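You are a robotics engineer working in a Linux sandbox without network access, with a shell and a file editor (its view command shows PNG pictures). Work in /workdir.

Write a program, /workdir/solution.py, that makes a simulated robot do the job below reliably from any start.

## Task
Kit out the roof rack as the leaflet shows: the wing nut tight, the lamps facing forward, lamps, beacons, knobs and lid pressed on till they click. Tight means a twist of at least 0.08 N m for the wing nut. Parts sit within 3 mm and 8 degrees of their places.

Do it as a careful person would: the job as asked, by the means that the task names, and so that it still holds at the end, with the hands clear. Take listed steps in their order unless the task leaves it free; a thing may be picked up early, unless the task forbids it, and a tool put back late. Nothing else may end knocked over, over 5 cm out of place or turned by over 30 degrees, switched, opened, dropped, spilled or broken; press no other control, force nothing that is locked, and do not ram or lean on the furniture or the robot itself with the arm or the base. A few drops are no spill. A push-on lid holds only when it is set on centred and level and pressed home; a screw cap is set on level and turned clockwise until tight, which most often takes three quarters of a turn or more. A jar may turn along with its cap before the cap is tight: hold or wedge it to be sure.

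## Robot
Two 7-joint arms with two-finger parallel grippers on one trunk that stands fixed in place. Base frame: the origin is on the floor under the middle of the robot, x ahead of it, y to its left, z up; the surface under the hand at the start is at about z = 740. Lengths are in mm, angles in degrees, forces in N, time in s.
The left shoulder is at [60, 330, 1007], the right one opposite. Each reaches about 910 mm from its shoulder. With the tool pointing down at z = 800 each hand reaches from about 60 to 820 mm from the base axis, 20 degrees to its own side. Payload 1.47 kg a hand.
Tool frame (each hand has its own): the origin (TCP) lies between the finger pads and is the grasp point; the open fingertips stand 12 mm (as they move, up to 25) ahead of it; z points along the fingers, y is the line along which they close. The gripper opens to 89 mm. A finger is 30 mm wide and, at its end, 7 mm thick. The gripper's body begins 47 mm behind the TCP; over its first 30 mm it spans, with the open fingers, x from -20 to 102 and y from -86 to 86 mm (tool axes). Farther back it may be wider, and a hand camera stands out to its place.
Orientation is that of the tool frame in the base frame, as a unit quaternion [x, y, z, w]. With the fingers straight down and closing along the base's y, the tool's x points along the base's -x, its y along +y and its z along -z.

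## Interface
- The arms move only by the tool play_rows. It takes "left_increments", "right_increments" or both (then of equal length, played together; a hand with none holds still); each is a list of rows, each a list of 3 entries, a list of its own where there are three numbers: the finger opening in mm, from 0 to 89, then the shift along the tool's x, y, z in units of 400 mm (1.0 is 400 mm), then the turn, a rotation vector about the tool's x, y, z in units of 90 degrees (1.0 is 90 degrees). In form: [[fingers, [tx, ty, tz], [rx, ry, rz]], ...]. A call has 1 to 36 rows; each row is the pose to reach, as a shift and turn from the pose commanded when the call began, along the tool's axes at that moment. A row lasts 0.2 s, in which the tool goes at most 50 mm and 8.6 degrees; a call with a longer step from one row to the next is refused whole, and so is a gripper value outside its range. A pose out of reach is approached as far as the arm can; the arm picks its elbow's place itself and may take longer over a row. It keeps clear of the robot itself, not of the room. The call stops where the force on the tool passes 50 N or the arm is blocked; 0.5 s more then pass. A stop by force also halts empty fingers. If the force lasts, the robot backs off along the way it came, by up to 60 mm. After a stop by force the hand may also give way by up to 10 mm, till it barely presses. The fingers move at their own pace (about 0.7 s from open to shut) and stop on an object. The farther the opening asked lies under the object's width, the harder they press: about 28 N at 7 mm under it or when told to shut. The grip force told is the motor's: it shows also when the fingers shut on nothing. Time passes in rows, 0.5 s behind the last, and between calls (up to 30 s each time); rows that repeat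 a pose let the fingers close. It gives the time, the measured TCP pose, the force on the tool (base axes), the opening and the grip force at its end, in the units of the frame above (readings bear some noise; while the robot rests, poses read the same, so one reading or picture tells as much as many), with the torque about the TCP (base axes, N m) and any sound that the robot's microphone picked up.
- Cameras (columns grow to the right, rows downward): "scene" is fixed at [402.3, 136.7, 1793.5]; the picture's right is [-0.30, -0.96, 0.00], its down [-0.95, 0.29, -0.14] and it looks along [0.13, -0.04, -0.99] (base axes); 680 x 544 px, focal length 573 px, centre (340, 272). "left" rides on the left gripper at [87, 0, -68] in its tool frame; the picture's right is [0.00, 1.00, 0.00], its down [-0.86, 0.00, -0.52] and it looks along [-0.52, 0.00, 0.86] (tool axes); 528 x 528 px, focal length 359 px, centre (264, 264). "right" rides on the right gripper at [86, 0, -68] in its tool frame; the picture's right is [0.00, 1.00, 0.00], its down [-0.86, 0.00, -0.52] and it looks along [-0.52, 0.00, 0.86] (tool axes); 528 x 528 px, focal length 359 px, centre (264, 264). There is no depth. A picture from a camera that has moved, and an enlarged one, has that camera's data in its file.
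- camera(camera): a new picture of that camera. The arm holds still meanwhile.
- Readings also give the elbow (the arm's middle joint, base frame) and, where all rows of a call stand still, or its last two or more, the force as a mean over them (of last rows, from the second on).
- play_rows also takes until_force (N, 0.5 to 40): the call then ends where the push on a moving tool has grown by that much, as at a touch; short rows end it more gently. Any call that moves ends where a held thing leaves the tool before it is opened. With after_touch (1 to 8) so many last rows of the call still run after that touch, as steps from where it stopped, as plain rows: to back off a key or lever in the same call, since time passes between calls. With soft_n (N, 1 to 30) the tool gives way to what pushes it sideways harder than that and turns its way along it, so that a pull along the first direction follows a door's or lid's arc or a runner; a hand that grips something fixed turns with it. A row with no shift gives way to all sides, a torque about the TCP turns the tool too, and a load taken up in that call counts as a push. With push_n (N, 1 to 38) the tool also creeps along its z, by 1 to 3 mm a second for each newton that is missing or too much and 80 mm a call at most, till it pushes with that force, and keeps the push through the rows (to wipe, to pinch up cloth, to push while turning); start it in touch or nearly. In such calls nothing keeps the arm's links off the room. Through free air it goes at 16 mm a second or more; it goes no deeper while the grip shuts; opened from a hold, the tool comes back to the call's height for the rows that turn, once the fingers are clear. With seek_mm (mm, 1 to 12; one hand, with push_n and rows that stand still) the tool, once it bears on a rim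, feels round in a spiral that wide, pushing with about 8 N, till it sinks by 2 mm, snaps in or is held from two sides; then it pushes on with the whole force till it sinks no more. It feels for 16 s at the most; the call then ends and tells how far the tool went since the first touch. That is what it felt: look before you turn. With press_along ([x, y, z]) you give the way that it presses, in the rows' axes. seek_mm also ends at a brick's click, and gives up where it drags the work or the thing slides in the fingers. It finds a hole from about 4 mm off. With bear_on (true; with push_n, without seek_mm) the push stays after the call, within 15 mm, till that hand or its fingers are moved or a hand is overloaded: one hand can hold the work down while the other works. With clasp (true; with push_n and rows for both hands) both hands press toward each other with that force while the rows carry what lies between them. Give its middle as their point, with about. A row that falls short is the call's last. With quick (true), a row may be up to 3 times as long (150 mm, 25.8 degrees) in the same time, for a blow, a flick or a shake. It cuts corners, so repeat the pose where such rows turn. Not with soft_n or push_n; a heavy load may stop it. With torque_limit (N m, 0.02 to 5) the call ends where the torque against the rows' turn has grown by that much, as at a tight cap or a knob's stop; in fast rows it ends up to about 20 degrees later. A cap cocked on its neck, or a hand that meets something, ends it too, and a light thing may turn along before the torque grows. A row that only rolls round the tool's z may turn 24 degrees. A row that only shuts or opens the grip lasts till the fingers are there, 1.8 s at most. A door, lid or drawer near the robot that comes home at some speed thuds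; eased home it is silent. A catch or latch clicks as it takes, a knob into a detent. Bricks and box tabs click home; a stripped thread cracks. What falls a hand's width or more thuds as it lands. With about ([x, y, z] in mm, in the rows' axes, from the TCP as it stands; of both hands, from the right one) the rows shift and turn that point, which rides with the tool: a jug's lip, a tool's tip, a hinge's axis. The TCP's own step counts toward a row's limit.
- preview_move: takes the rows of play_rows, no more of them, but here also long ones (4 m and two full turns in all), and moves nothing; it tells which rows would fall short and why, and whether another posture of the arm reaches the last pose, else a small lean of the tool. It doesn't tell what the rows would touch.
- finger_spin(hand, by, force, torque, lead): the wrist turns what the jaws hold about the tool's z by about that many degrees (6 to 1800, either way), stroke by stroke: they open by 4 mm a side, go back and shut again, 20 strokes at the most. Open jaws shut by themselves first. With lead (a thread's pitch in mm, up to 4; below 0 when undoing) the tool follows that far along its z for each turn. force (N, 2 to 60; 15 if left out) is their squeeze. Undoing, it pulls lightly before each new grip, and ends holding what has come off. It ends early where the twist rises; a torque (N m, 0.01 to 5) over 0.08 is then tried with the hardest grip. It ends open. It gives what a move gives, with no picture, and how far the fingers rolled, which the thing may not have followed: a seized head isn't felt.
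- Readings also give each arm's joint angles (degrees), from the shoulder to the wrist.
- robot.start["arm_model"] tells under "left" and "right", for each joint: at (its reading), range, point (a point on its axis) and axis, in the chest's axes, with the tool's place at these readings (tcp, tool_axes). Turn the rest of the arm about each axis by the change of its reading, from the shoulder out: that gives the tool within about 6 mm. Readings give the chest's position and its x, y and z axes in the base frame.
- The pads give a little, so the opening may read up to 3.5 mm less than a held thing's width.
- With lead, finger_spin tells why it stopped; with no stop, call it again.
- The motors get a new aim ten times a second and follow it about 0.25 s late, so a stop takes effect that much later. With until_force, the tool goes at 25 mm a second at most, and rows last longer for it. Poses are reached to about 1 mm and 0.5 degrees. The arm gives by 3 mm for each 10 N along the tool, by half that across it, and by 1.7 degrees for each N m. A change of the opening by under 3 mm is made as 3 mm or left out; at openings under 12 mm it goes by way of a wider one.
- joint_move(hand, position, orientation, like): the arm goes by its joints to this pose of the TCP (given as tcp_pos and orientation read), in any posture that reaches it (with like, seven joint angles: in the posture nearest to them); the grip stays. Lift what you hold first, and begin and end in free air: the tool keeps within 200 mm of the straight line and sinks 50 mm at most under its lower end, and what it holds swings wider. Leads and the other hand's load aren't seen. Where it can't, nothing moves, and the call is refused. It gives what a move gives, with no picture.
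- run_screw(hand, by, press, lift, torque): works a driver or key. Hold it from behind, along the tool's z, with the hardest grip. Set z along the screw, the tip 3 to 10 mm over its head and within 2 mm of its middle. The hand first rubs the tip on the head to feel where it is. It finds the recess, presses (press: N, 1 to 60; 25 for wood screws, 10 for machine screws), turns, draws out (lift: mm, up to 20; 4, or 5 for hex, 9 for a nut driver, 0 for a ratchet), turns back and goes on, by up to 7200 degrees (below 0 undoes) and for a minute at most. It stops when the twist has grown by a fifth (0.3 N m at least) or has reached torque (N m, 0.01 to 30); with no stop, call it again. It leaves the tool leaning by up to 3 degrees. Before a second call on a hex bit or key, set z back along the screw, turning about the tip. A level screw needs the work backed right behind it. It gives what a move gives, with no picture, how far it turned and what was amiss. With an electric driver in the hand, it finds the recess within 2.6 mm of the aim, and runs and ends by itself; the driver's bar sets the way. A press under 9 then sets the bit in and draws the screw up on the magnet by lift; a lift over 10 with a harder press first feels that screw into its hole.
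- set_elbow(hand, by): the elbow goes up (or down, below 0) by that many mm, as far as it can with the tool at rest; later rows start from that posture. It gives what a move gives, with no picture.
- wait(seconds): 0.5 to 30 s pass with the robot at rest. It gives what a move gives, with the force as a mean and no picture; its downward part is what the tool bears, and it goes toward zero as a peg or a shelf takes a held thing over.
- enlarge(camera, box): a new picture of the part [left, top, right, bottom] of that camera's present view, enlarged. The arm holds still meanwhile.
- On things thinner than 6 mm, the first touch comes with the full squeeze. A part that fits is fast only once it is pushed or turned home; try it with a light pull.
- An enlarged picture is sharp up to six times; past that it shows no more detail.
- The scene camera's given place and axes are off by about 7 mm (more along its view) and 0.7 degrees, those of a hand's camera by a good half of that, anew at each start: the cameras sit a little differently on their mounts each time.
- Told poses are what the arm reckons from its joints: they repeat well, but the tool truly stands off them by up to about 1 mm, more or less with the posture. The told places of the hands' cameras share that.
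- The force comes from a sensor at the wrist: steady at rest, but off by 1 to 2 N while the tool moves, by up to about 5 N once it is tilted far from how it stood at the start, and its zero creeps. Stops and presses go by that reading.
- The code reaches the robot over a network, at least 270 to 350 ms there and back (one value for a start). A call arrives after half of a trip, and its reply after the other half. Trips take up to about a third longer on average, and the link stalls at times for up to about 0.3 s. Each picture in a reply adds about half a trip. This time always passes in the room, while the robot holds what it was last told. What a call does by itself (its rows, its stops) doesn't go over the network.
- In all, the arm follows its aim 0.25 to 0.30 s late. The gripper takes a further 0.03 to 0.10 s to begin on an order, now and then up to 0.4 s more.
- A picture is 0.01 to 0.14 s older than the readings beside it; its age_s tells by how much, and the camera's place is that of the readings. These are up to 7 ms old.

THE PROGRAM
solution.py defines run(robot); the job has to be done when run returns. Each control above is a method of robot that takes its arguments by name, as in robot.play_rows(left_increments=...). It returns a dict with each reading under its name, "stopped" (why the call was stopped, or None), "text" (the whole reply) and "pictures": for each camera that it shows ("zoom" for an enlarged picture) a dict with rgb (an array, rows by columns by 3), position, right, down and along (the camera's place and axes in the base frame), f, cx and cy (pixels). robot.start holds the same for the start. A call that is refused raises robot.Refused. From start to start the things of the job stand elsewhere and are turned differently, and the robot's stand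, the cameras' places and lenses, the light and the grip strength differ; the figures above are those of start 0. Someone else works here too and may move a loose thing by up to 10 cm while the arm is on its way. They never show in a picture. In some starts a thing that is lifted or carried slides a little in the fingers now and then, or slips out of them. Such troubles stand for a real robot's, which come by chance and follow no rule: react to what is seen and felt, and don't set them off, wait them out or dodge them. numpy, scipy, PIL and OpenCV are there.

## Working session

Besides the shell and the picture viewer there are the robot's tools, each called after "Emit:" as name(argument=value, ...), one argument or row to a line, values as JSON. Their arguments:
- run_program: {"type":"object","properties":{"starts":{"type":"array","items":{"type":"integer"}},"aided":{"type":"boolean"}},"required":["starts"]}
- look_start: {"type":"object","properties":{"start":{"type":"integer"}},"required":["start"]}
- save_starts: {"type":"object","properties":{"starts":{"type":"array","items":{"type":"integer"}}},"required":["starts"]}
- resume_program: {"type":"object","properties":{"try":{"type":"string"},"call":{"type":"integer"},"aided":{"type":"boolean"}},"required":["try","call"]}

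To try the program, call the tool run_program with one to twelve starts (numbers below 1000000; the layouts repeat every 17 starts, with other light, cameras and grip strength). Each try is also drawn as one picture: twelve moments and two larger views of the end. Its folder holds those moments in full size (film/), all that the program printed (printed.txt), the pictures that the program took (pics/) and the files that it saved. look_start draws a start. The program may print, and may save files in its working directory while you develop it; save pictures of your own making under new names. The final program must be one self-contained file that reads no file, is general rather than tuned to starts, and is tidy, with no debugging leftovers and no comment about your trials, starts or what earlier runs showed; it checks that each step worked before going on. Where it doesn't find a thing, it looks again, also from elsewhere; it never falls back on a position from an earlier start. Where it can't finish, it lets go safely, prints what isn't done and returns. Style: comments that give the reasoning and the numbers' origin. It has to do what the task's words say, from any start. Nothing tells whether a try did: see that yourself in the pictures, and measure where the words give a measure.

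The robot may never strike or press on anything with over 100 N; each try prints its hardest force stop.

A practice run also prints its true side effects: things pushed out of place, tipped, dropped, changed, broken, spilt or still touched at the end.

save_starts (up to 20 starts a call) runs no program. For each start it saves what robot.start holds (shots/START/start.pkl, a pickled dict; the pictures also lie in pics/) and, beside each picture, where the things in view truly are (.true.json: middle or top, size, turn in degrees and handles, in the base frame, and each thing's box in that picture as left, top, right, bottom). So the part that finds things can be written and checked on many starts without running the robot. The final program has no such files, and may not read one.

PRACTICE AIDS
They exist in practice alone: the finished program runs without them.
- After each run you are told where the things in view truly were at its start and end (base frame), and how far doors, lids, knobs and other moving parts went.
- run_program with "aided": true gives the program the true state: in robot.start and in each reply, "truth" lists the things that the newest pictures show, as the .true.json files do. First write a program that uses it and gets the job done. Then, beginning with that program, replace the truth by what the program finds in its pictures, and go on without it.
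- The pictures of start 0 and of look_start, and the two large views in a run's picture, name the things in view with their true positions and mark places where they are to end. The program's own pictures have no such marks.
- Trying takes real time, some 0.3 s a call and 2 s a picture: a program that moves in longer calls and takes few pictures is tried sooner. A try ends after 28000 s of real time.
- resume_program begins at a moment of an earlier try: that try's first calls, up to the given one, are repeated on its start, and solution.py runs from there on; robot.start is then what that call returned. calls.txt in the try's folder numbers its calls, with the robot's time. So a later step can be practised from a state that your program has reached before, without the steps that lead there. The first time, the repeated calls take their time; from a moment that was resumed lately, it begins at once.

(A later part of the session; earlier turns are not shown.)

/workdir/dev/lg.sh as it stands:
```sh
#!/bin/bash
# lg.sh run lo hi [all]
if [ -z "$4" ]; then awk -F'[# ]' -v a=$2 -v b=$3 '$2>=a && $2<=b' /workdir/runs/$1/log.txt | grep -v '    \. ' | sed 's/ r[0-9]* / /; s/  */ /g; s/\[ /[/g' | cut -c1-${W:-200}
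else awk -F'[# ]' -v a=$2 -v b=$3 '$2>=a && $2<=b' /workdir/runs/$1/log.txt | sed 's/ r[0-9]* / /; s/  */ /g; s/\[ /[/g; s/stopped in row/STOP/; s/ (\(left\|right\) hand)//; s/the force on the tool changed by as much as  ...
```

```bash
cd /workdir; W=150 dev/lg.sh 022_start11 60 999 | grep -v -e glance -e gone -e 'stroke' -e slid -e hover -e 'home' -e 'set down' | awk '!(/wing nut/ && /look|home/ && NR>14)' | uniq;  W=150 dev/lg.sh 022_start12 1 999 | grep -v -e glance -e gone -e stroke -e twist -e slid -e hover -e home -e 'set down'| uniq | sed "s/('model.*//" | cut -c1-130
```

```text
#65 t179 held wheel [65] [621.78 95.74 836.25] tilt 0.7 yaw 45 c0.78 e0.42 [0.12 -0.09 -0.1 -0.37 0.43 0.08] ('spare wheel', [-0.2, -0.3, -0.7], 1, 12
#68 t188 high [0.17 -0.16 -1.12 -0.01 0.1 0.04]
#68 t188 mounted wheel False
#75 t198 look wheel [73, 75] [621.82 96.46 783.43] tilt 0.7 yaw 2 c0.89 e0.55 ('spare wheel', [-0.2, -0.5, -0.6], 0, 129.0)
#75 t198 === STEP 1 wing nut
#80 t208 look wing nut [78, 80] [727.79 166.87 747.96] tilt 83.7 yaw -65 c0.78 e0.84 ('wing nut', [-0.2, -0.1, -0.0], 83, -65.0)
#80 t208 cornered
#80 t208 free wing nut None 14.37
#86 t239 wide [0.48 0.19 0.24 -0.1 -0.02 0.03] 0.49 330.19
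#90 t247 look wing nut [87, 90] [730.74 168.36 747.02] tilt 85.8 yaw -79 c0.77 e0.85 ('wing nut', [-0.3, -0.6, 0.0], 87, -79.0)
#90 t247 cornered
#90 t247 free wing nut (27.37, 32.0) 12.17
#96 t278 wide [0.31 0.88 0.53 -0.08 -0.04 -0.27] 0.49 318.41
#100 t286 move wing nut left 46.31 31.8 False [735.82 170.6 769.5 179.24 -1.32 15.68] [625.05 292.41 778.68 151.13 -87.25 13.22]
#108 t306 held wing nut [108] [623.51 293.92 780.34] tilt 90.9 yaw -150 c0.16 e0.82 [-0.34 -0.11 0.13 0.04 0.9 -0.1 ] ('wing nut', [-0.5, -0.1, -0.7],
#117 t321 move wing nut left 24.5 31.8 False [614.5 310.16 776.48 117.08 -67.47 67.59] [623.77 311.97 779.28 116.98 116.98 -19.58]
#125 t339 held wing nut [125] [623.96 294.38 783.61] tilt 11.2 yaw -0 c0.73 e0.78 [-0.66 -0.06 -0.4 0.15 -0.17 -0.12] ('wing nut', [-0.0, -0.6, 0.6], 
#134 t354 move wing nut left 8.57 14.0 True [623.67 296.1 776.69 179.99 1.68 0. ] [621.46 94.9 827.42 180. -0.19 0. ]
#142 t366 held wing nut [142] [621.89 94.6 831.52] tilt 0.2 yaw -180 c0.08 e0.89 [-0.3 0.02 -0.16 0.07 -0.5 -0.19] ('wing nut', [-0.1, -0.4, -0.5], 1,
#145 t371 high [-0.27 -0.42 10.79 0.05 -0.04 -0.13]
#146 t373 high [-0.69 -0.62 6.39 0.05 0.19 -0.02]
#146 t373 mounted wing nut False
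#231 t551 twist -0.05
#245 t576 twist -0.12
#259 t602 twist -0.22
#273 t628 twist -0.18
#287 t654 twist -0.13
#301 t679 twist -0.17
#315 t704 twist -0.15
#317 t707 === SKIPPED 1 the wing nut would not go in its place
#317 t707 === STEP 6 beacon
#323 t721 look beacon [320, 323] [808.78 317.14 747.47] tilt 92.5 yaw -179 c0.93 e0.89 ('beacon', [0.8, -0.9, -0.5], 93, 7.0)
#323 t721 cornered
#328 t735 look beacon [326, 328] [702.48 393.69 747.64] tilt 92.3 yaw 128 c0.95 e0.85 ('beacon', [0.5, -1.3, -0.4], 93, 21.0)
#328 t735 move beacon left 42.78 15.5 False [700.9 397.31 770.81 -94.89 -145.14 -6.42] [622.26 297.25 779.57 -85.59 -148.25 -7.49]
#336 t756 held beacon [336] [624.45 294.22 781.44] tilt 90.5 yaw 134 c0.77 e0.91 [-0.66 0.05 -0.07 -0.02 -0.49 0.11] ('beacon', [0.5, -0.8, -0.6], 91,
#345 t772 look beacon [343, 345] [622.35 294.39 756.81] tilt 92.2 yaw 51 c0.98 e0.89 ('beacon', [0.4, -0.6, -0.2], 93, 27.0)
#345 t772 move beacon left 25.94 15.5 False [614.53 308.34 776.54 114.6 -67.12 69.15] [639.11 303.48 778.59 166. 44.48 -30.77]
#353 t792 held beacon [353] [624.42 295.2 785.42] tilt 9.4 yaw 30 c0.15 e0.84 [-0.23 0.01 -0.15 0.01 0.09 -0.01] ('beacon', [-0.6, -0.8, -0.6], 10, 16
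#362 t807 look beacon [360, 362] [626.29 295.89 759.5 ] tilt 0.0 yaw 1 c0.99 e0.85 ('beacon', [0.3, -0.1, -0.5], 0, 164.0)
#362 t807 move beacon left 6.17 15.5 True [626.29 295.89 779.58 -178.64 22.1 0. ] [681.97 135.55 813.35 155.54 -90.6 0. ]
#370 t824 held beacon [370] [682.33 136.31 810.43] tilt 0.4 yaw 120 c0.29 e0.77 [-0.31 -0.09 -0.07 -0.18 -0.31 -0. ] ('beacon', [0.3, 0.3, -0.6], 0, 1
#373 t829 high [0.14 -0.62 1.42 -0.11 0.19 0.03]
#374 t831 high [-0.14 -0.95 1.12 -0.48 0.37 0.03]
#374 t831 mounted beacon False
#381 t843 look beacon [379, 381] [682.86 136.18 795.53] tilt 0.0 yaw 1 c0.97 e0.80 ('beacon', [-0.1, -0.8, -0.5], 0, 118.0)
#387 t865 pressed True [-2.61 1.32 -0.75]
#393 t874 look beacon [391, 393] [682.97 136.47 794.08] tilt 0.0 yaw -6 c0.98 e0.77 ('beacon', [-0.0, -0.5, 0.1], 0, 116.0)
#393 t874 === STEP 16 lamp
#398 t886 look lamp [396, 398] [637.2 -240.48 754.71] tilt 127.6 yaw -100 c0.94 e0.79 ('model cooler', [98.2, 20.5, 1.7], 0, -173.0)
#398 t886 move lamp right 42.76 21.5 False [633.84 -257.2 772.7 -126.8 100.21 -17.99] [644.06 -204.41 781.03 104.09 -104.09 37.89]
#407 t919 held lamp [407] [644.56 -205.02 781.7 ] tilt 89.2 yaw 98 c0.97 e0.80 [-0.63 -0.03 0.03 -0.19 0.54 -0.06] ('model jerry can', [25.6, -89.0, 9
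#416 t934 look lamp [414, 416] [644.2 -204.71 756.36] tilt 90.0 yaw 96 c0.97 e0.83 ('spot lamp', [0.2, -0.7, -0.6], 90, -1.0)
#416 t934 move lamp right 15.7 21.5 False [644.01 -220.91 777.85 -94.79 -93.69 -49.35] [644.06 -183.87 780.46 107.28 107.28 -33.83]
#424 t956 held lamp [424] [645.16 -205.43 790.23] tilt 0.2 yaw 90 c0.92 e0.68 [-0.16 -0.03 0.14 0.05 -0.23 -0.26] ('spot lamp', [0.2, -1.4, 0.2], 1, 1
#433 t972 look lamp [431, 433] [643.9 -204.51 764.38] tilt 0.0 yaw 90 c0.98 e0.73 ('spot lamp', [-0.1, -0.5, -0.6], 0, 1.0)
#433 t972 move lamp right 3.42 16.0 True [643.9 -204.51 787.97 180. 0.78 -0. ] [435.37 90.57 821.85 -127.24 127.32 0. ]
#441 t986 held lamp [441] [435.62 90.57 816.23] tilt 0.3 yaw 0 c0.30 e0.68 [-0.02 0.08 -0.24 -0.17 -0.55 -0.03] ('ladder knob', [22.6, -92.4, 61.2], 0
#444 t991 high [-0.27 -0.14 1.72 -0.02 -0.08 0.01]
#445 t993 high [0.09 0.54 1.31 0.39 -0.32 0.01]
#445 t993 mounted lamp False
#452 t1004 look lamp [450, 452] [436.45 89.29 799.64] tilt 0.0 yaw -0 c0.90 e0.73 ('ladder knob', [23.4, -93.7, 44.6], 0, 18.0)
#457 t1021 pressed True [-1.05 -1.22 -0.96]
#463 t1031 look lamp [461, 463] [436.36 89.14 798.76] tilt 0.0 yaw -1 c0.99 e0.77 ('ladder knob', [23.4, -93.9, 43.8], 0, 18.0)
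#25 t54 calibrated left 0.8 [614.36 20.61 770.22 -0.05 0.11 -0.08] [0.8 -2.05 1.58 0.18 -0.19 0.27]
#45 t94 calibrated right 0.8 [613.74 19.11 768.54 -0.26 0.15 -0.02] [-0.5 -1.04 7.43 0.07 0.05 0.01]
#45 t94 survey [('wheel', 0.96), ('cooler', 0.95), ('lid', 0.89), ('sand ladder', 0.99), ('sand ladder', 0.98), ('red can', 0.95),
#100 t233 === STEP 15 lamp
#105 t243 look lamp [103, 105] [675.1 -307.78 747.28] tilt 90.0 yaw -25 c0.94 e0.83 
#105 t243 move lamp right 40.72 21.5 False [678.43 -311.55 769.31 162.12 -73.02 7.08] [578.96 -125.1 778.41 179.83 0. 7.85]
#113 t270 held lamp [113] [573.91 -125.73 780.74] tilt 90.8 yaw 172 c0.99 e0.70 [0.3 -0.01 0.15 -0.06 0.54 -0.14] 
#122 t285 look lamp [120, 122] [573.58 -125.06 756.27] tilt 90.0 yaw 56 c0.98 e0.80 ('beacon', [70.6, -9.1, -1.7], 85, -47.0)
#122 t285 move lamp left 18.86 21.5 False [558.24 -125.03 779.62 163.09 -0.17 76.05] [553.71 -136.77 779.72 -36.44 136. 13.26]
#131 t313 held lamp [131] [573.39 -125.64 789.15] tilt 1.0 yaw -150 c-0.01 e0.49 [0.87 0.24 0.15 -0. -0.91 0.12] 
#140 t329 look lamp [138, 140] [572.89 -125.74 764.44] tilt 0.0 yaw -152 c0.98 e0.79 
#140 t329 move lamp right 3.42 16.0 True [572.89 -125.74 788.03 -154.18 92.89 -0. ] [486.51 77.39 821.97 -127.26 -127.3 -0. ]
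#149 t353 held lamp [149] [487.25 77.72 815.82] tilt 0.8 yaw -0 c0.22 e0.79 [0.01 -0.08 0.01 -0.1 -0.69 -0.07] 
#152 t358 high [-0.06 -0.43 1.56 -0.2 -0.1 0.2 ]
#153 t360 high [0.51 0.55 1.17 0.21 -0.35 0.2 ]
#153 t360 mounted lamp False
#160 t372 look lamp [158, 160] [486.11 77.4 800.35] tilt 0.0 yaw -0 c1.00 e0.79 
#165 t391 pressed True [-1.41 -0.9 -1.7 ]
#171 t400 look lamp [169, 171] [486.22 77.36 798.74] tilt 0.0 yaw -1 c0.99 e0.78 
#171 t400 === STEP 16 lamp
#176 t412 look lamp [174, 176] [646.37 -132.58 756.3 ] tilt 90.0 yaw 153 c0.98 e0.85 ('cooler lid', [-56.6, 52.4, 1.3], 0, 3.0)
#181 t423 look wing nut [179, 181] [709.22 124.29 755.09] tilt 90.0 yaw -2 c0.75 e0.73 ('wing nut', [0.2, 0.3, 0.1], 90, -2.0)
#181 t423 move lamp right 32.45 21.5 False [651.37 -132.7 777.37 179.99 -2.14 0. ] [616.43 -134.47 777.45 155.88 -90. 0. ]
#189 t450 held lamp [189] [614. -130.56 782.13] tilt 89.7 yaw 137 c0.99 e0.81 [-0.07 0.08 -0.6 0.15 0.23 -0.18] 
#198 t465 look lamp [196, 198] [614.6 -129.48 756.22] tilt 90.0 yaw 105 c0.97 e0.84 
#203 t476 look wing nut [201, 203] [709.31 124.38 755.06] tilt 90.0 yaw -2 c0.80 e0.73 ('wing nut', [0.3, 0.4, 0.1], 90, -2.0)
#203 t476 move lamp right 17.82 21.5 False [622.21 -142.8 779.56 -67.01 -115.48 -31.25] [602.25 -150.35 779.72 -71.59 124.01 26.06
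#211 t500 held lamp [211] [613.54 -131.07 788.79] tilt 1.1 yaw -120 c0.31 e0.67 [0.33 0.01 0.11 0. -1.35 0. ] 
#220 t516 look lamp [218, 220] [613.57 -130.81 764.31] tilt 0.0 yaw -121 c0.98 e0.79 
#225 t527 look wing nut [223, 225] [709.36 124.23 755.06] tilt 90.0 yaw -2 c0.81 e0.74 ('wing nut', [0.4, 0.2, 0.1], 90, -2.0)
#225 t527 move lamp right 3.42 16.0 True [613.57 -130.81 787.9 -173.58 47.64 0. ] [486.33 38.9 821.97 -127.33 -127.23 -0. ]
#233 t543 held lamp [233] [486.41 39.46 818.35] tilt 0.4 yaw -0 c0.25 e0.77 [0.22 -0.1 -0.05 0.07 -0.63 0.02] 
#236 t548 high [0.4 0.15 5.04 0.18 -0.25 0.3 ]
#237 t550 high [-0.16 -0.41 1.54 0.1 -0.01 0.14]
#238 t552 high [0.24 -0.02 1.34 -0.07 -0.01 -0.19]
#238 t552 mounted lamp False
#245 t564 look lamp [243, 245] [485.73 39.22 800.15] tilt 0.0 yaw -0 c0.99 e0.78 
#250 t582 pressed True [-0.69 -1.45 -1.61]
#256 t592 look lamp [254, 256] [485.86 39.1 798.98] tilt 0.0 yaw -0 c1.00 e0.79 
#256 t592 === STEP 17 lamp
#261 t602 look lamp [259, 261] [637.43 -298.09 747.31] tilt 90.0 yaw 153 c0.85 e0.83 ('spot lamp', [61.4, -5.1, -4.7], 113, -15.0)
#261 t602 cornered
#266 t624 look lamp [264, 266] [575.85 -292.67 751.31] tilt 112.7 yaw -90 c0.96 e0.86 ('spot lamp', [-0.2, 0.3, -0.7], 113, -15.0)
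#266 t624 move lamp right 37.0 21.5 False [576.88 -297.6 772.16 -98.44 130.46 27.18] [616.93 -126.68 777.45 155.88 -90. 0. ]
#274 t654 held lamp [274] [619.03 -130.21 782.94] tilt 89.8 yaw -177 c1.00 e0.78 [0.01 0.1 -0.3 0.18 0.47 -0.21] ('spot lamp', [0.
#283 t669 look lamp [281, 283] [618.9 -130. 756.33] tilt 90.0 yaw 107 c0.98 e0.84 ('spot lamp', [-0.1, -0.0, -0.7], 90, 30.0)
#288 t680 look wing nut [286, 288] [709.41 124.13 755.13] tilt 90.0 yaw -2 c0.79 e0.73 ('wing nut', [0.4, 0.1, 0.1], 90, -2.0)
#288 t680 move lamp right 16.26 21.5 False [627.07 -143.99 777.82 -64.01 -111.47 -33.32] [603.18 -148.75 780.58 -73.99 128.16 23.3
#296 t704 held lamp [296] [613.32 -130.35 788.54] tilt 0.3 yaw -120 c0.43 e0.66 [0.23 -0.1 0.03 -0.07 -0.22 -0.1 ] ('spot lamp', [
#305 t720 look lamp [303, 305] [614.6 -131.44 764.38] tilt 0.0 yaw -119 c0.97 e0.79 ('spot lamp', [-0.4, -0.4, -0.6], 0, 151.0)
#310 t731 look wing nut [308, 310] [709.34 124.12 755.02] tilt 90.0 yaw -2 c0.80 e0.74 ('wing nut', [0.3, 0.1, 0.0], 90, -2.0)
#310 t731 move lamp right 3.42 16.0 True [614.6 -131.44 787.97 174.17 -45.45 -0. ] [485.9 0.91 821.97 -127.23 -127.33 -0. ]
#318 t747 held lamp [318] [485.21 1.89 817.3 ] tilt 1.3 yaw -0 c0.29 e0.78 [0.57 -0.14 0.38 -0.19 -1.03 -0.06] ('spot lamp', [-0.8
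#321 t752 high [0.64 0.3 2.3 0.19 0.05 0.12]
#322 t755 high [0.91 0.95 1.5 0.1 -0.19 0.11]
#322 t755 mounted lamp False
#329 t765 look lamp [327, 329] [486.06 0.86 799.83] tilt 0.0 yaw 0 c0.99 e0.75 ('spot lamp', [0.1, -0.1, -0.2], 0, -90.0)
#334 t783 pressed True [-1.58 -1.34 -1.47]
#340 t792 look lamp [338, 340] [486. 1.04 798.6 ] tilt 0.0 yaw 0 c0.95 e0.72 ('spot lamp', [0.0, 0.0, -0.4], 0, -90.0)
#340 t792 === STEP 18 lamp
#345 t802 look lamp [343, 345] [637.37 -298.21 747.23] tilt 90.0 yaw 154 c0.88 e0.85 
#345 t802 cornered
#345 t802 free lamp (11.6, 33.0) None
#353 t836 held lamp [353] [619.59 -130.98 781.49] tilt 90.0 yaw -92 c1.00 e0.82 [0.24 -0.12 -0.19 0.52 -0.63 -0.38] 
#362 t851 look lamp [360, 362] [619.38 -129.97 756.33] tilt 90.0 yaw 76 c0.98 e0.81 
#367 t862 look wing nut [365, 367] [709.42 124.12 755.03] tilt 90.0 yaw -2 c0.79 e0.73 ('wing nut', [0.4, 0.1, 0.0], 90, -2.0)
#367 t862 move lamp right 26.74 21.5 False [606.18 -129.84 779.54 0.74 150. -0.2 ] [646.72 209.82 779.07 -158.19 0. -85.89]
#376 t887 held lamp [376] [671.7 210.71 789.33] tilt 4.5 yaw 180 c0.99 e0.82 [0.97 -0.02 2.85 0.26 -1.62 0.1 ] ('wing nut', [-37.3
#385 t905 look lamp [383, 385] [668.24 209.68 764.42] tilt 0.0 yaw 180 c0.99 e0.75 ('wing nut', [-40.8, 85.7, 9.4], 90, -2.0)
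#385 t905 move lamp left 3.42 16.0 True [668.24 209.68 788.01 126.91 -127.65 0. ] [486.05 -37.23 821.97 -127.26 -127.3 -0. ]
#395 t931 held lamp [395] [485.29 -37.5 817.22] tilt 1.4 yaw -0 c0.93 e0.75 [-0.15 -0.07 -0.3 0.03 -1.18 -0.03] ('spot lamp', [-0.
#398 t935 high [0.23 0.05 5.4 0.04 -0.05 0. ]
#399 t937 high [0.39 -0.31 1.7 -0.04 -0.14 0.17]
#400 t940 high [0.42 -0.23 1.5 -0.37 -0.62 -0. ]
#400 t940 mounted lamp False
#407 t950 look lamp [405, 407] [485.87 -37.33 800.2 ] tilt 0.0 yaw 0 c0.94 e0.74 ('spot lamp', [-0.1, -38.3, 1.2], 0, -90.0)
#412 t969 pressed True [-1.76 1.41 -1.76]
#418 t978 look lamp [416, 418] [486.3 -37.13 798.67] tilt 0.0 yaw -0 c0.93 e0.77 ('spot lamp', [0.3, -38.1, -0.3], 0, -90.0)
```

```bash
cd /workdir; export OMP_NUM_THREADS=1 OPENBLAS_NUM_THREADS=1; grep -h gone runs/022*/log.txt | awk '{print $5,$6,$NF}' | sed 's/\[[0-9. ]*//' | sort | uniq -c; W=150 dev/lg.sh 022_start4 373 385 a; cat dev/rv.py | head -30
```

```text
      3 knob -0.99
      4 knob -1.0
      1 wing nut -0.78
      1 wing nut -0.79
      1 wing nut -0.8
      1 wing nut -0.82
      1 wing nut -0.83
      1 wing nut -0.86
#373 t860 hover beacon [373] [515.6 118.17 760.23] tilt 0.1 yaw -125 c0.99 e0.88 [0.11 0.83 -0.02 -0.06 0.04 0.03] ('beacon', [0.6, 0.2, 0.2], 0, 151.
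#374 t863 . l [516.3 119. 809.7] tilt [14. 19.8] gap 21.8 0.0 F [0.5 0.1 -0.6] M [-0.02, 0.05, 0.01] 
#375 t866 . l [516.4 118.4 783.2] tilt [13.7 19.9] gap 21.8 0.1 F [0.4 0.1 -0.4] M [-0.03, 0.04, 0.01] 
#376 t867 . l [516.3 118.6 783.2] tilt [14.2 19.7] gap 15.9 17.6 F [0.4 0.4 -0.4] M [-0.07, 0.03, 0.01] 
#377 t869 . l [517. 119.3 810.7] tilt [13.7 19.6] gap 15.9 17.4 F [0.6 0.3 -0.7] M [-0.04, 0.06, 0.0] 
#378 t871 . l [516.9 119.4 947. ] tilt [13.7 19.4] gap 15.9 18.0 F [0.2 -0.1 -0.4] M [-0.01, 0.01, 0.0] 
#379 t871 TROUBLE the left arm did not get there: it found no way there; nothing moved
#380 t873 . l [516.6 119.2 992.3] tilt [13.8 19.4] gap 15.9 18.1 F [0.5 0.1 -0.4] M [-0.03, 0.05, 0.01] 
#381 t874 . l [516.7 119.2 992.1] tilt [13.8 19.5] gap 15.9 18.1 F [0.6 0.4 -0.7] M [-0.06, 0.04, 0.01] 
#383 t876 . l [517. 119.1 1021.8] tilt [13.8 19.5] gap 15.9 18.3 F [0.6 0.4 -0.6] M [-0.05, 0.05, 0.01] 
#384 t878 . l [517. 118.9 1021.7] tilt [13.8 19.5] gap 88.4 0.0 F [0.5 0.5 -0.8] M [-0.06, 0.04, 0.0] heard: thud
#384 t878 TROUBLE the beacon slipped out of the fingers
#385 t880 . l [517. 118.6 1052.4] tilt [13.7 19.3] gap 88.4 0.0 F [0.4 0.2 -0.9] M [-0.01, 0.01, 0.0] 
import sys,glob,pickle
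exec(open('/workdir/dev/sol.py').read()); exec(open('/workdir/dev/hooks.py').read())
def note(*a): print(*a)
def view_of(run,call,cp=None):
    d=pickle.load(open(f'/workdir/runs/{run}/v/{call:04d}.pkl','rb')); lens=Lens(); lens.mount,lens.grey,lens.offset=d['mount'],d['grey'],d.get('offset',np.zeros(3))
    if cp: a=cp['arms'][d['side']=='right']; lens.mount,lens.grey=a['mount'],a['grey']; lens.offset=a.get('offset',np.zeros(3))
    v=View(dict(d['meta'],rgb=cv2.imdecode(d['png'],1)),lens,d['gap']); v.call=call; v.side=d['side']; v.truth=d['truth']; v.d=d; return v
def calls(run): return sorted(int(f[-8:-4]) for f in glob.glob(f'/workdir/runs/{run}/v/????.pkl'))
def load_cp(run,name):
    st=pickle.load(open(f'/workdir/runs/{run}/cp_{name}.pkl','rb')); st['start']=st.get('start') or pickle.load(open(f'/workdir/runs/{run}/cp_start.pkl','rb')); return st
def trace(*a): pass
def event(run,call):
    f=glob.glob(f'/workdir/runs/{run}/v/{call:04d}_*.pkl')[0]; e=pickle.load(open(f,'rb')); sc=scene_from(e['state'])
    return e,sc,sc.parts[e['part']],[view_of(run,c) for c in e['views']]
def sheet(ims,cols,out='/workdir/view/a.png'):
    ims=list(ims)
    while len(ims)%cols: ims.append(np.zeros_like(ims[0]))
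    cv2.imwrite(out,np.vstack([np.hstack(ims[i:i+cols]) for i in range(0,len(ims),cols)]))
PAL=dict(red=(0,0,255),orange=(0,128,255),yellow=(0,255,255),green=(0,255,0),teal=(200,200,0),blue=(255,0,0),black=(255,0,255),white=(255,255,255))
def classmap(sc,v):
    S=sc.colours(v); im=(v.rgb.mean(2,keepdims=True)*.5+np.zeros(3))
    for n,c in PAL.items():
        a=np.nan_to_num(S[n]).clip(0)[...,None]; im=im*(1-a)+a*np.array(c)
    im[np.isnan(S['black'])]*=[1,.6,.3]
    return im.astype('u1')

def refit(run,call):
    """repeats a logged fit with the present code; returns tag, found, overlay pictures"""
    e,sc,part,V=event(run,call); tag=e['tag']
    if tag=='look':
```

```bash
cd /workdir; wc -l src/*.py; cat build.sh; cat solution.py; cat src/i_job.py
```

```text
   195 src/a_geometry.py
   200 src/b_models.py
   175 src/c_vision.py
   283 src/d_scene.py
   202 src/e_finder.py
   286 src/f_arm.py
   228 src/g_planner.py
   217 src/h_eyes.py
   309 src/i_job.py
  2095 total
#!/bin/bash
cd /workdir; cat src/*.py > dev/sol.py; grep -v '# DEV$' dev/sol.py > dev/final.py
exec(open('/workdir/dev/sol.py').read()); exec(open('/workdir/dev/hooks.py').read())
def run(robot):
    s=int(os.getcwd().split('start')[-1]); job=begin(robot); job.eyes.survey()
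    steps(job,{3:[0,1,6,15],11:[0,1,6,16],4:[0,1,6,13],12:[15,16,17,18]}[s%17])


# ---------------------------------------------------------------------------------------------
# The job.
# ---------------------------------------------------------------------------------------------

# A step of the leaflet: the part, its place on the rack (x and y, height, yaw), how it is made
# fast, and at what heights over that place it meets its pin or frame and comes to rest by itself.
Step = collections.namedtuple('Step', 'kind at height yaw fixing lead rest')
LADDER_PLACE = tuple(np.mean(LADDER_PINS, 0))
STEPS = ([Step(WHEEL, STUD, 0, 0, None, 41, 0), Step(NUT, STUD, 30, 0, 'screw', 11, 5.6),
          Step(LADDER, LADDER_PLACE, 7, 0, None, 20, 0), Step(LADDER, LADDER_PLACE, 13, 0, None, 14, 0)]
         + [Step(KNOB, at, 19, 0, 'press', 8, 2) for at in LADDER_PINS]
         + [Step(BEACON, at, 13, 0, 'press', 6.3, 2) for at in POSTS]
         + [Step(COOLER, COOLER_FRAME, 0, 90, None, 6.2, 0), Step(LID, COOLER_FRAME, 22, 90, 'press', 4, 1),
            Step(EXTINGUISHER, SMALL_RING, 0, -90, None, 9, 0), Step(BOTTLE, BIG_RING, 0, 0, None, 9, 0)]
         + [Step(can, at, 0, -90, None, 7, 0) for can, at in zip(CANS, CAN_FRAMES)]
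         + [Step(LAMP, at, BAR, 0, 'press', 7.2, 2) for at in LAMP_PINS])


def place_of(step):
    return shift(*step.at, step.height) @ turn(Z, step.yaw)


class Job:
    def __init__(self, robot):
        self.eyes = Eyes(robot)
        self.arms = self.eyes.arms
        self.shunned = []    # tool poses at which something went wrong
        self.done = {}       # the part that was used for each step

    @property
    def scene(self):
        return self.eyes.scene

    @staticmethod
    def way_out(tool, width, part, T):
        """How far the hand has to back off till its fingers are 10 mm over the part."""
        tips = moved(tool, hand_points(width, min(width + PICK_PLAY, 89))[0])
        return moved(T, part.kind.shape.corners)[:, 2].max() - tips[:, 2].min() + 10

    def take(self, part, move, may_turn=False):
        """Takes a part, after a last look from right above it."""
        arm, tool = move.arm, move.start @ move.grip
        least = min(hold.width for hold in part.kind.holds) if may_turn else move.width
        way = self.way_out(tool, move.width, part, move.start)
        self.eyes.travel(arm, backed_off(tool, way + 10), 89)
        view = arm.picture(moved(move.start, part.kind.shape.corners), 8)
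        found = Finder(self.scene, part, [view], part.middle, least=0).confirm(move.start)
        show('hover', part, [view], found, move.start)  # DEV
        if found is None:
            raise Stuck(f'the {part.kind.name} is no longer where it was')
        tool = found.pose @ move.grip
        # The fingers take 0.7 s to come in, so four rows pass before the hand goes down.
        over = backed_off(tool, way)
        arm.play([*paced(np.array([arm.tool, over]), 5), *[over] * 3], move.width + PICK_PLAY)
        stopped = arm.move(tool, 5, until_force=6)
        if not stopped:
            arm.grip(least - 8)
        # The opening may read 3.5 mm less than the width of what is held.
        if stopped or not least - 4 < arm.gap < move.width + 2.5:
            self.shunned.append((arm.side, tool))
            arm.grip(move.width + PICK_PLAY)
            arm.move(backed_off(tool, way), 8)
            raise Stuck(f'the {part.kind.name} did not come between the fingers')
        part.left_at, part.pose, part.place, part.fast = part.middle, None, None, False
        # The pads centre and square the part, but leave it where it is along them.
        held = inverse(move.grip)
        held[[0, 2], 3] += moved(inverse(arm.tool), tool[:3, 3])[[0, 2]]
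        arm.load = Load(part, held, move.width, tool)
        arm.move(backed_off(tool, way), 8)

    def let_go(self, arm, play):
        """Opens the fingers by that much and backs off."""
        (part, held, width, _), arm.load = arm.load, None
        part.pose = arm.tool @ held
        arm.grip(width + play)
        arm.move(backed_off(arm.tool, self.way_out(arm.tool, width, part, part.pose)), 8)

    def look_in_hand(self, arm):
        """Looks how the load sits in the fingers. Returns its pose."""
        part, held, _, taken = arm.load
        view = arm.picture(moved(arm.tool @ held, part.kind.shape.corners), 12)
        finder = Finder(self.scene, part, [view], moved(view.tool @ held, part.kind.shape.middle), least=0)
        found = finder.in_hand(view.tool, held, -taken[2, :3])
        show('held', part, [view], found, view.tool @ held)  # DEV
        arm.load = arm.load._replace(held=inverse(view.tool) @ found.pose)
        return found.pose

    def set_down(self, arm, end):
        """Puts the load down on the board."""
        self.eyes.travel(arm, raised(end @ inverse(arm.load.held), 25))
        self.look_in_hand(arm)
        tool = end @ inverse(arm.load.held)
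        if not arm.move(raised(tool, 6), 5, until_force=4):
            arm.move(raised(tool, -8), 1, until_force=2.5)
        note('set down', (arm.tool - tool)[:3, 3])  # DEV
        self.let_go(arm, PICK_PLAY)

    def mount(self, arm, place, step):
        """Puts the load in its place, given in the rack's frame, and makes it fast."""
        part = arm.load.part
        self.eyes.travel(arm, raised(self.scene.rack @ place @ inverse(arm.load.held), step.lead + 12))
        self.look_in_hand(arm)
        end = level_pose(self.eyes.glance(arm) @ place)
        checkpoint(self)  # DEV

        def caught():
            """Whether the part still stands on the pin or rim; its chamfer takes up 1 mm."""
            note('high', six(inverse(end) @ arm.tool @ arm.load.held))  # DEV
            return (arm.tool @ arm.load.held - end)[2, 3] > (step.lead - 1 + step.rest) / 2

        tool, arm.sounds = end @ inverse(arm.load.held), []
        # The joints have some play, so the aim is corrected once more just over the pin.
        if not arm.move(raised(tool, step.lead + 3), 3, until_force=4):
            arm.move(raised(tool, -6), 2, until_force=4)
        for newtons in 6, 10:
            if caught():
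                arm.push(newtons)
        if caught():
            self.look_in_hand(arm)
        if caught():
            arm.push(9, 2, seek_mm=2)
        if caught():
            raise Stuck(f'the {part.kind.name} did not find its place')
        # Past about 14 N, a part slides in the fingers.
        if step.fixing == 'press' and not arm.clicked():
            arm.push(12)
            caught()  # DEV
        part.fast = arm.clicked()
        note('mounted', part.kind.name, part.fast)  # DEV
        self.let_go(arm, RELEASE_PLAY)

    def over(self, part, height, gaps, sweep=0):
        """The arm and the tool pose that bring the fingertips to that height on a part's axis, as
        upright as may be, with room to roll the hand clockwise by the sweep."""
        room, spot, options = Room(self.scene, part), moved(part.pose, height * Z), []
        rolls = np.array([turn(Z, roll) for roll in np.linspace(0, sweep, sweep // 20 + 1)])
        for arm, lean in itertools.product(self.arms, (0, 3, 6, 9, 12)):
            leaning = shift(spot) @ turn(np.cross(spot - arm.chain.shoulder, Z), lean)
            for yaw in range(0, 360, 30):
                tools = leaning @ turn(Z, yaw_of(self.scene.rack) + yaw) @ DOWN @ shift(0, 0, -fingertip(gaps[0])) @ rolls
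                price = np.mean(arm.chain.strain(tools, room) + room.crowding(tools, *gaps))
                if np.abs(np.diff(arm.chain.solve(tools)[0][:, 6])).max(initial=0) < 1:
                    options.append((price + lean + (arm is not self.eyes.working), arm, tools[0]))
        price, arm, tool = min(options, key=lambda option: option[0])
        if not np.isfinite(price):
            raise Stuck(f'no hand reaches the top of the {part.kind.name}')
        return arm, tool

    def screw(self, part):
        """Turns the nut by its wings, which stand loosely between the fingertips: that forgives a
        hand that is off the stud's axis or leans. The thread is 6 turns long, with a pitch of 1 mm."""
        slot, clear = 12, 42
        # The hub is 8.3 mm high and the wings 15.7.
        arm, start = self.over(part, 10.3, (slot, clear), 178)
        roll = (yaw_of(start @ DOWN) - yaw_of(part.pose)) % 180
        self.eyes.travel(arm, raised(start @ turn(Z, roll), 25), clear)
        start = self.eyes.glance(arm, part) @ inverse(self.scene.rack) @ start
        for stroke in range(20):
            if arm.move(start @ turn(Z, roll), 5, until_force=5):
                raise Stuck('the fingers met something beside the wing nut')
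            arm.grip(slot)
            free = arm.torque[2]
            stopped = arm.play([start @ turn(Z, r) for r in np.linspace(roll, 180, 24)[1:]], torque_limit=0.15)
            twist = free - arm.torque[2]
            note('stroke', stroke, twist, stopped)  # DEV
            if stopped:
                arm.play([arm.tool] * 4)
                twist = -arm.torque[2]
                arm.play([arm.tool @ turn(Z, -8)] * 4)
                twist += arm.torque[2]
                note('twist', twist)  # DEV
            arm.grip(clear)
            if stopped:
                part.fast = twist > 0.1
                break
            arm.play([arm.tool @ turn(Z, -r) for r in np.linspace(0, 178, 9)[1:]])
            start, roll = raised(start, -0.5 * (180 - roll) / 180 * (stroke < 12)), 0
        arm.move(raised(arm.tool, 25), 8)

    def press(self, part):
        """Presses a part home with the shut fingertips."""
        arm, tool = self.over(part, part.kind.height, (0, 0))
        self.eyes.travel(arm, raised(tool, 15), 0)
        arm.sounds = []
        if arm.move(raised(tool, -7), 2, until_force=4):
            for newtons in 10, 16, 23, 30, 36:
                if not arm.clicked():
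                    arm.push(newtons)
            arm.push(1)
        part.fast = arm.clicked()
        note('pressed', part.fast, (arm.tool - tool)[:3, 3])  # DEV
        arm.move(raised(tool, 20), 8)

    def height_on_place(self, part, step):
        """How high a part stands over its place, or None unless it is square on its pin or frame."""
        goal = self.scene.rack @ place_of(step)
        off = min((inverse(goal) @ T for T in alike(part.kind, part.pose)), key=lambda T: np.linalg.norm(rotation_vector(T)))
        note('home?', part.kind.name, six(off))  # DEV
        turned = angle_between(off[:3, 2], Z) if part.kind.fold == 0 or part.kind is NUT else np.linalg.norm(rotation_vector(off))
        return off[2, 3] if np.hypot(*off[:2, 3]) < 2.5 and turned < 6 else None

    def shift_aside(self, part, move):
        self.take(part, move, may_turn=True)
        self.set_down(move.arm, move.end)

    def shove(self, part, arm, start, end):
        self.eyes.travel(arm, raised(start, part.top - self.scene.table + 15), 0)
        if not arm.move(start, 4, until_force=4):
            arm.move(end, 2, until_force=6)
            # The fingers start 6 mm short of the part.
            way = (arm.tool - start)[:3, 3] * [1, 1, 0]
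            part.pose = shift(way - 6 * unit(way)) @ part.pose
        arm.move(raised(arm.tool, 40), 8)

    def make_room(self, spot, part):
        """Takes the loose part that lies nearest to a spot away, if it is within a hand's breadth."""
        near = [(np.linalg.norm((other.middle - spot)[:2]), other) for other in self.scene.others(part) if other.place is None]
        for distance, other in sorted(near, key=lambda pair: pair[0]):
            if distance < 90:
                self.eyes.locate(other)
                move = Planner(self.scene, self.arms, other, self.shunned, cornered=True).shift_aside()
                if move:
                    return self.shift_aside(other, move)
        raise Stuck(f'no room can be made for the {part.kind.name}')

    def free(self, part):
        """Gets a part out of a corner: by a pinch, by a push, or by taking its neighbour away."""
        planner = Planner(self.scene, self.arms, part, self.shunned, cornered=True)
        move = planner.shift_aside()
        shove = None if move and move.price < 26 else planner.best_shove()
        note('free', part.kind.name, move and (move.price, move.width), shove and shove[0])  # DEV
        if shove and (not move or shove[0] < move.price):
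            self.shove(part, *shove[1:])
        elif move:
            self.shift_aside(part, move)
        else:
            self.make_room(part.middle, part)

    def advance(self, part, step):
        """Makes the next move of a loose part toward its place."""
        for other in self.scene.others(part):
            if other.doubted:
                with contextlib.suppress(Stuck):
                    self.eyes.locate(other)
        rack, planner = self.scene.rack, Planner(self.scene, self.arms, part, self.shunned)
        if not planner.reaches(rack @ place_of(step)):
            return self.make_room((rack @ place_of(step))[:3, 3], part)
        move, last = planner.plan(rack @ place_of(step))
        note('move', part.kind.name, move.arm.side, move.price, move.width, last, six(move.start @ move.grip), six(move.end @ move.grip))  # DEV
        self.take(part, move)
        if last:
            self.mount(move.arm, inverse(rack) @ move.end, step)
        else:
            self.set_down(move.arm, move.end)

    def work_on(self, part, step):
        """Looks at a part and does what it needs next. Returns whether the step is done."""
        if self.scene.rack_doubted:
            self.eyes.find_rack_again()
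        self.eyes.locate(part)
        height = self.height_on_place(part, step)
        if height is not None and height < 2.5 and (part.fast or not step.fixing):
            part.place = place_of(step) @ turn(Z, (part.kind is NUT) * yaw_of(inverse(self.scene.rack) @ part.pose))
            return True
        if height is not None and height < step.lead - 2 and step.fixing:
            self.screw(part) if step.fixing == 'screw' else self.press(part)
        else:
            self.advance(part, step)
        return False

    def recover(self):
        """Puts down what a hand still holds, where it was taken, and lifts the hand."""
        arm = self.eyes.working
        if arm.load:
            with contextlib.suppress(Stuck):
                arm.move(raised(arm.tool, 45), 8)
                self.eyes.travel(arm, backed_off(arm.load.taken, 40))
                arm.move(arm.load.taken, 3, until_force=3)
                self.let_go(arm, PICK_PLAY)
        arm.move(raised(arm.tool, 30), 10)

    def do(self, step, first=None):
        """Does one step. Of like parts the farthest goes first, since the rack grows higher."""
        loose = sorted((part for part in self.scene.parts if part.kind is step.kind and part.place is None),
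                       key=lambda part: (part is not first, 0 if part.pose is None else -part.middle[0]))
        cornered = []
        for _ in range(14):
            part = loose[0]
            try:
                checkpoint(self)  # DEV
                if part in cornered:
                    cornered.remove(part)
                    self.free(part)
                elif self.work_on(part, step):
                    self.done[step] = part
                    return
            except Cornered:
                note('cornered')  # DEV
                # Another of its kind may lie better, and taking that one may make room.
                cornered.append(part)
                loose.append(loose.pop(0))
            except Stuck as trouble:
                print(f'{trouble}; trying again')
                note('TROUBLE', trouble)  # DEV
                troubled(trouble)  # DEV
                self.recover()
        raise Stuck(f'the {step.kind.name} would not go in its place')
```

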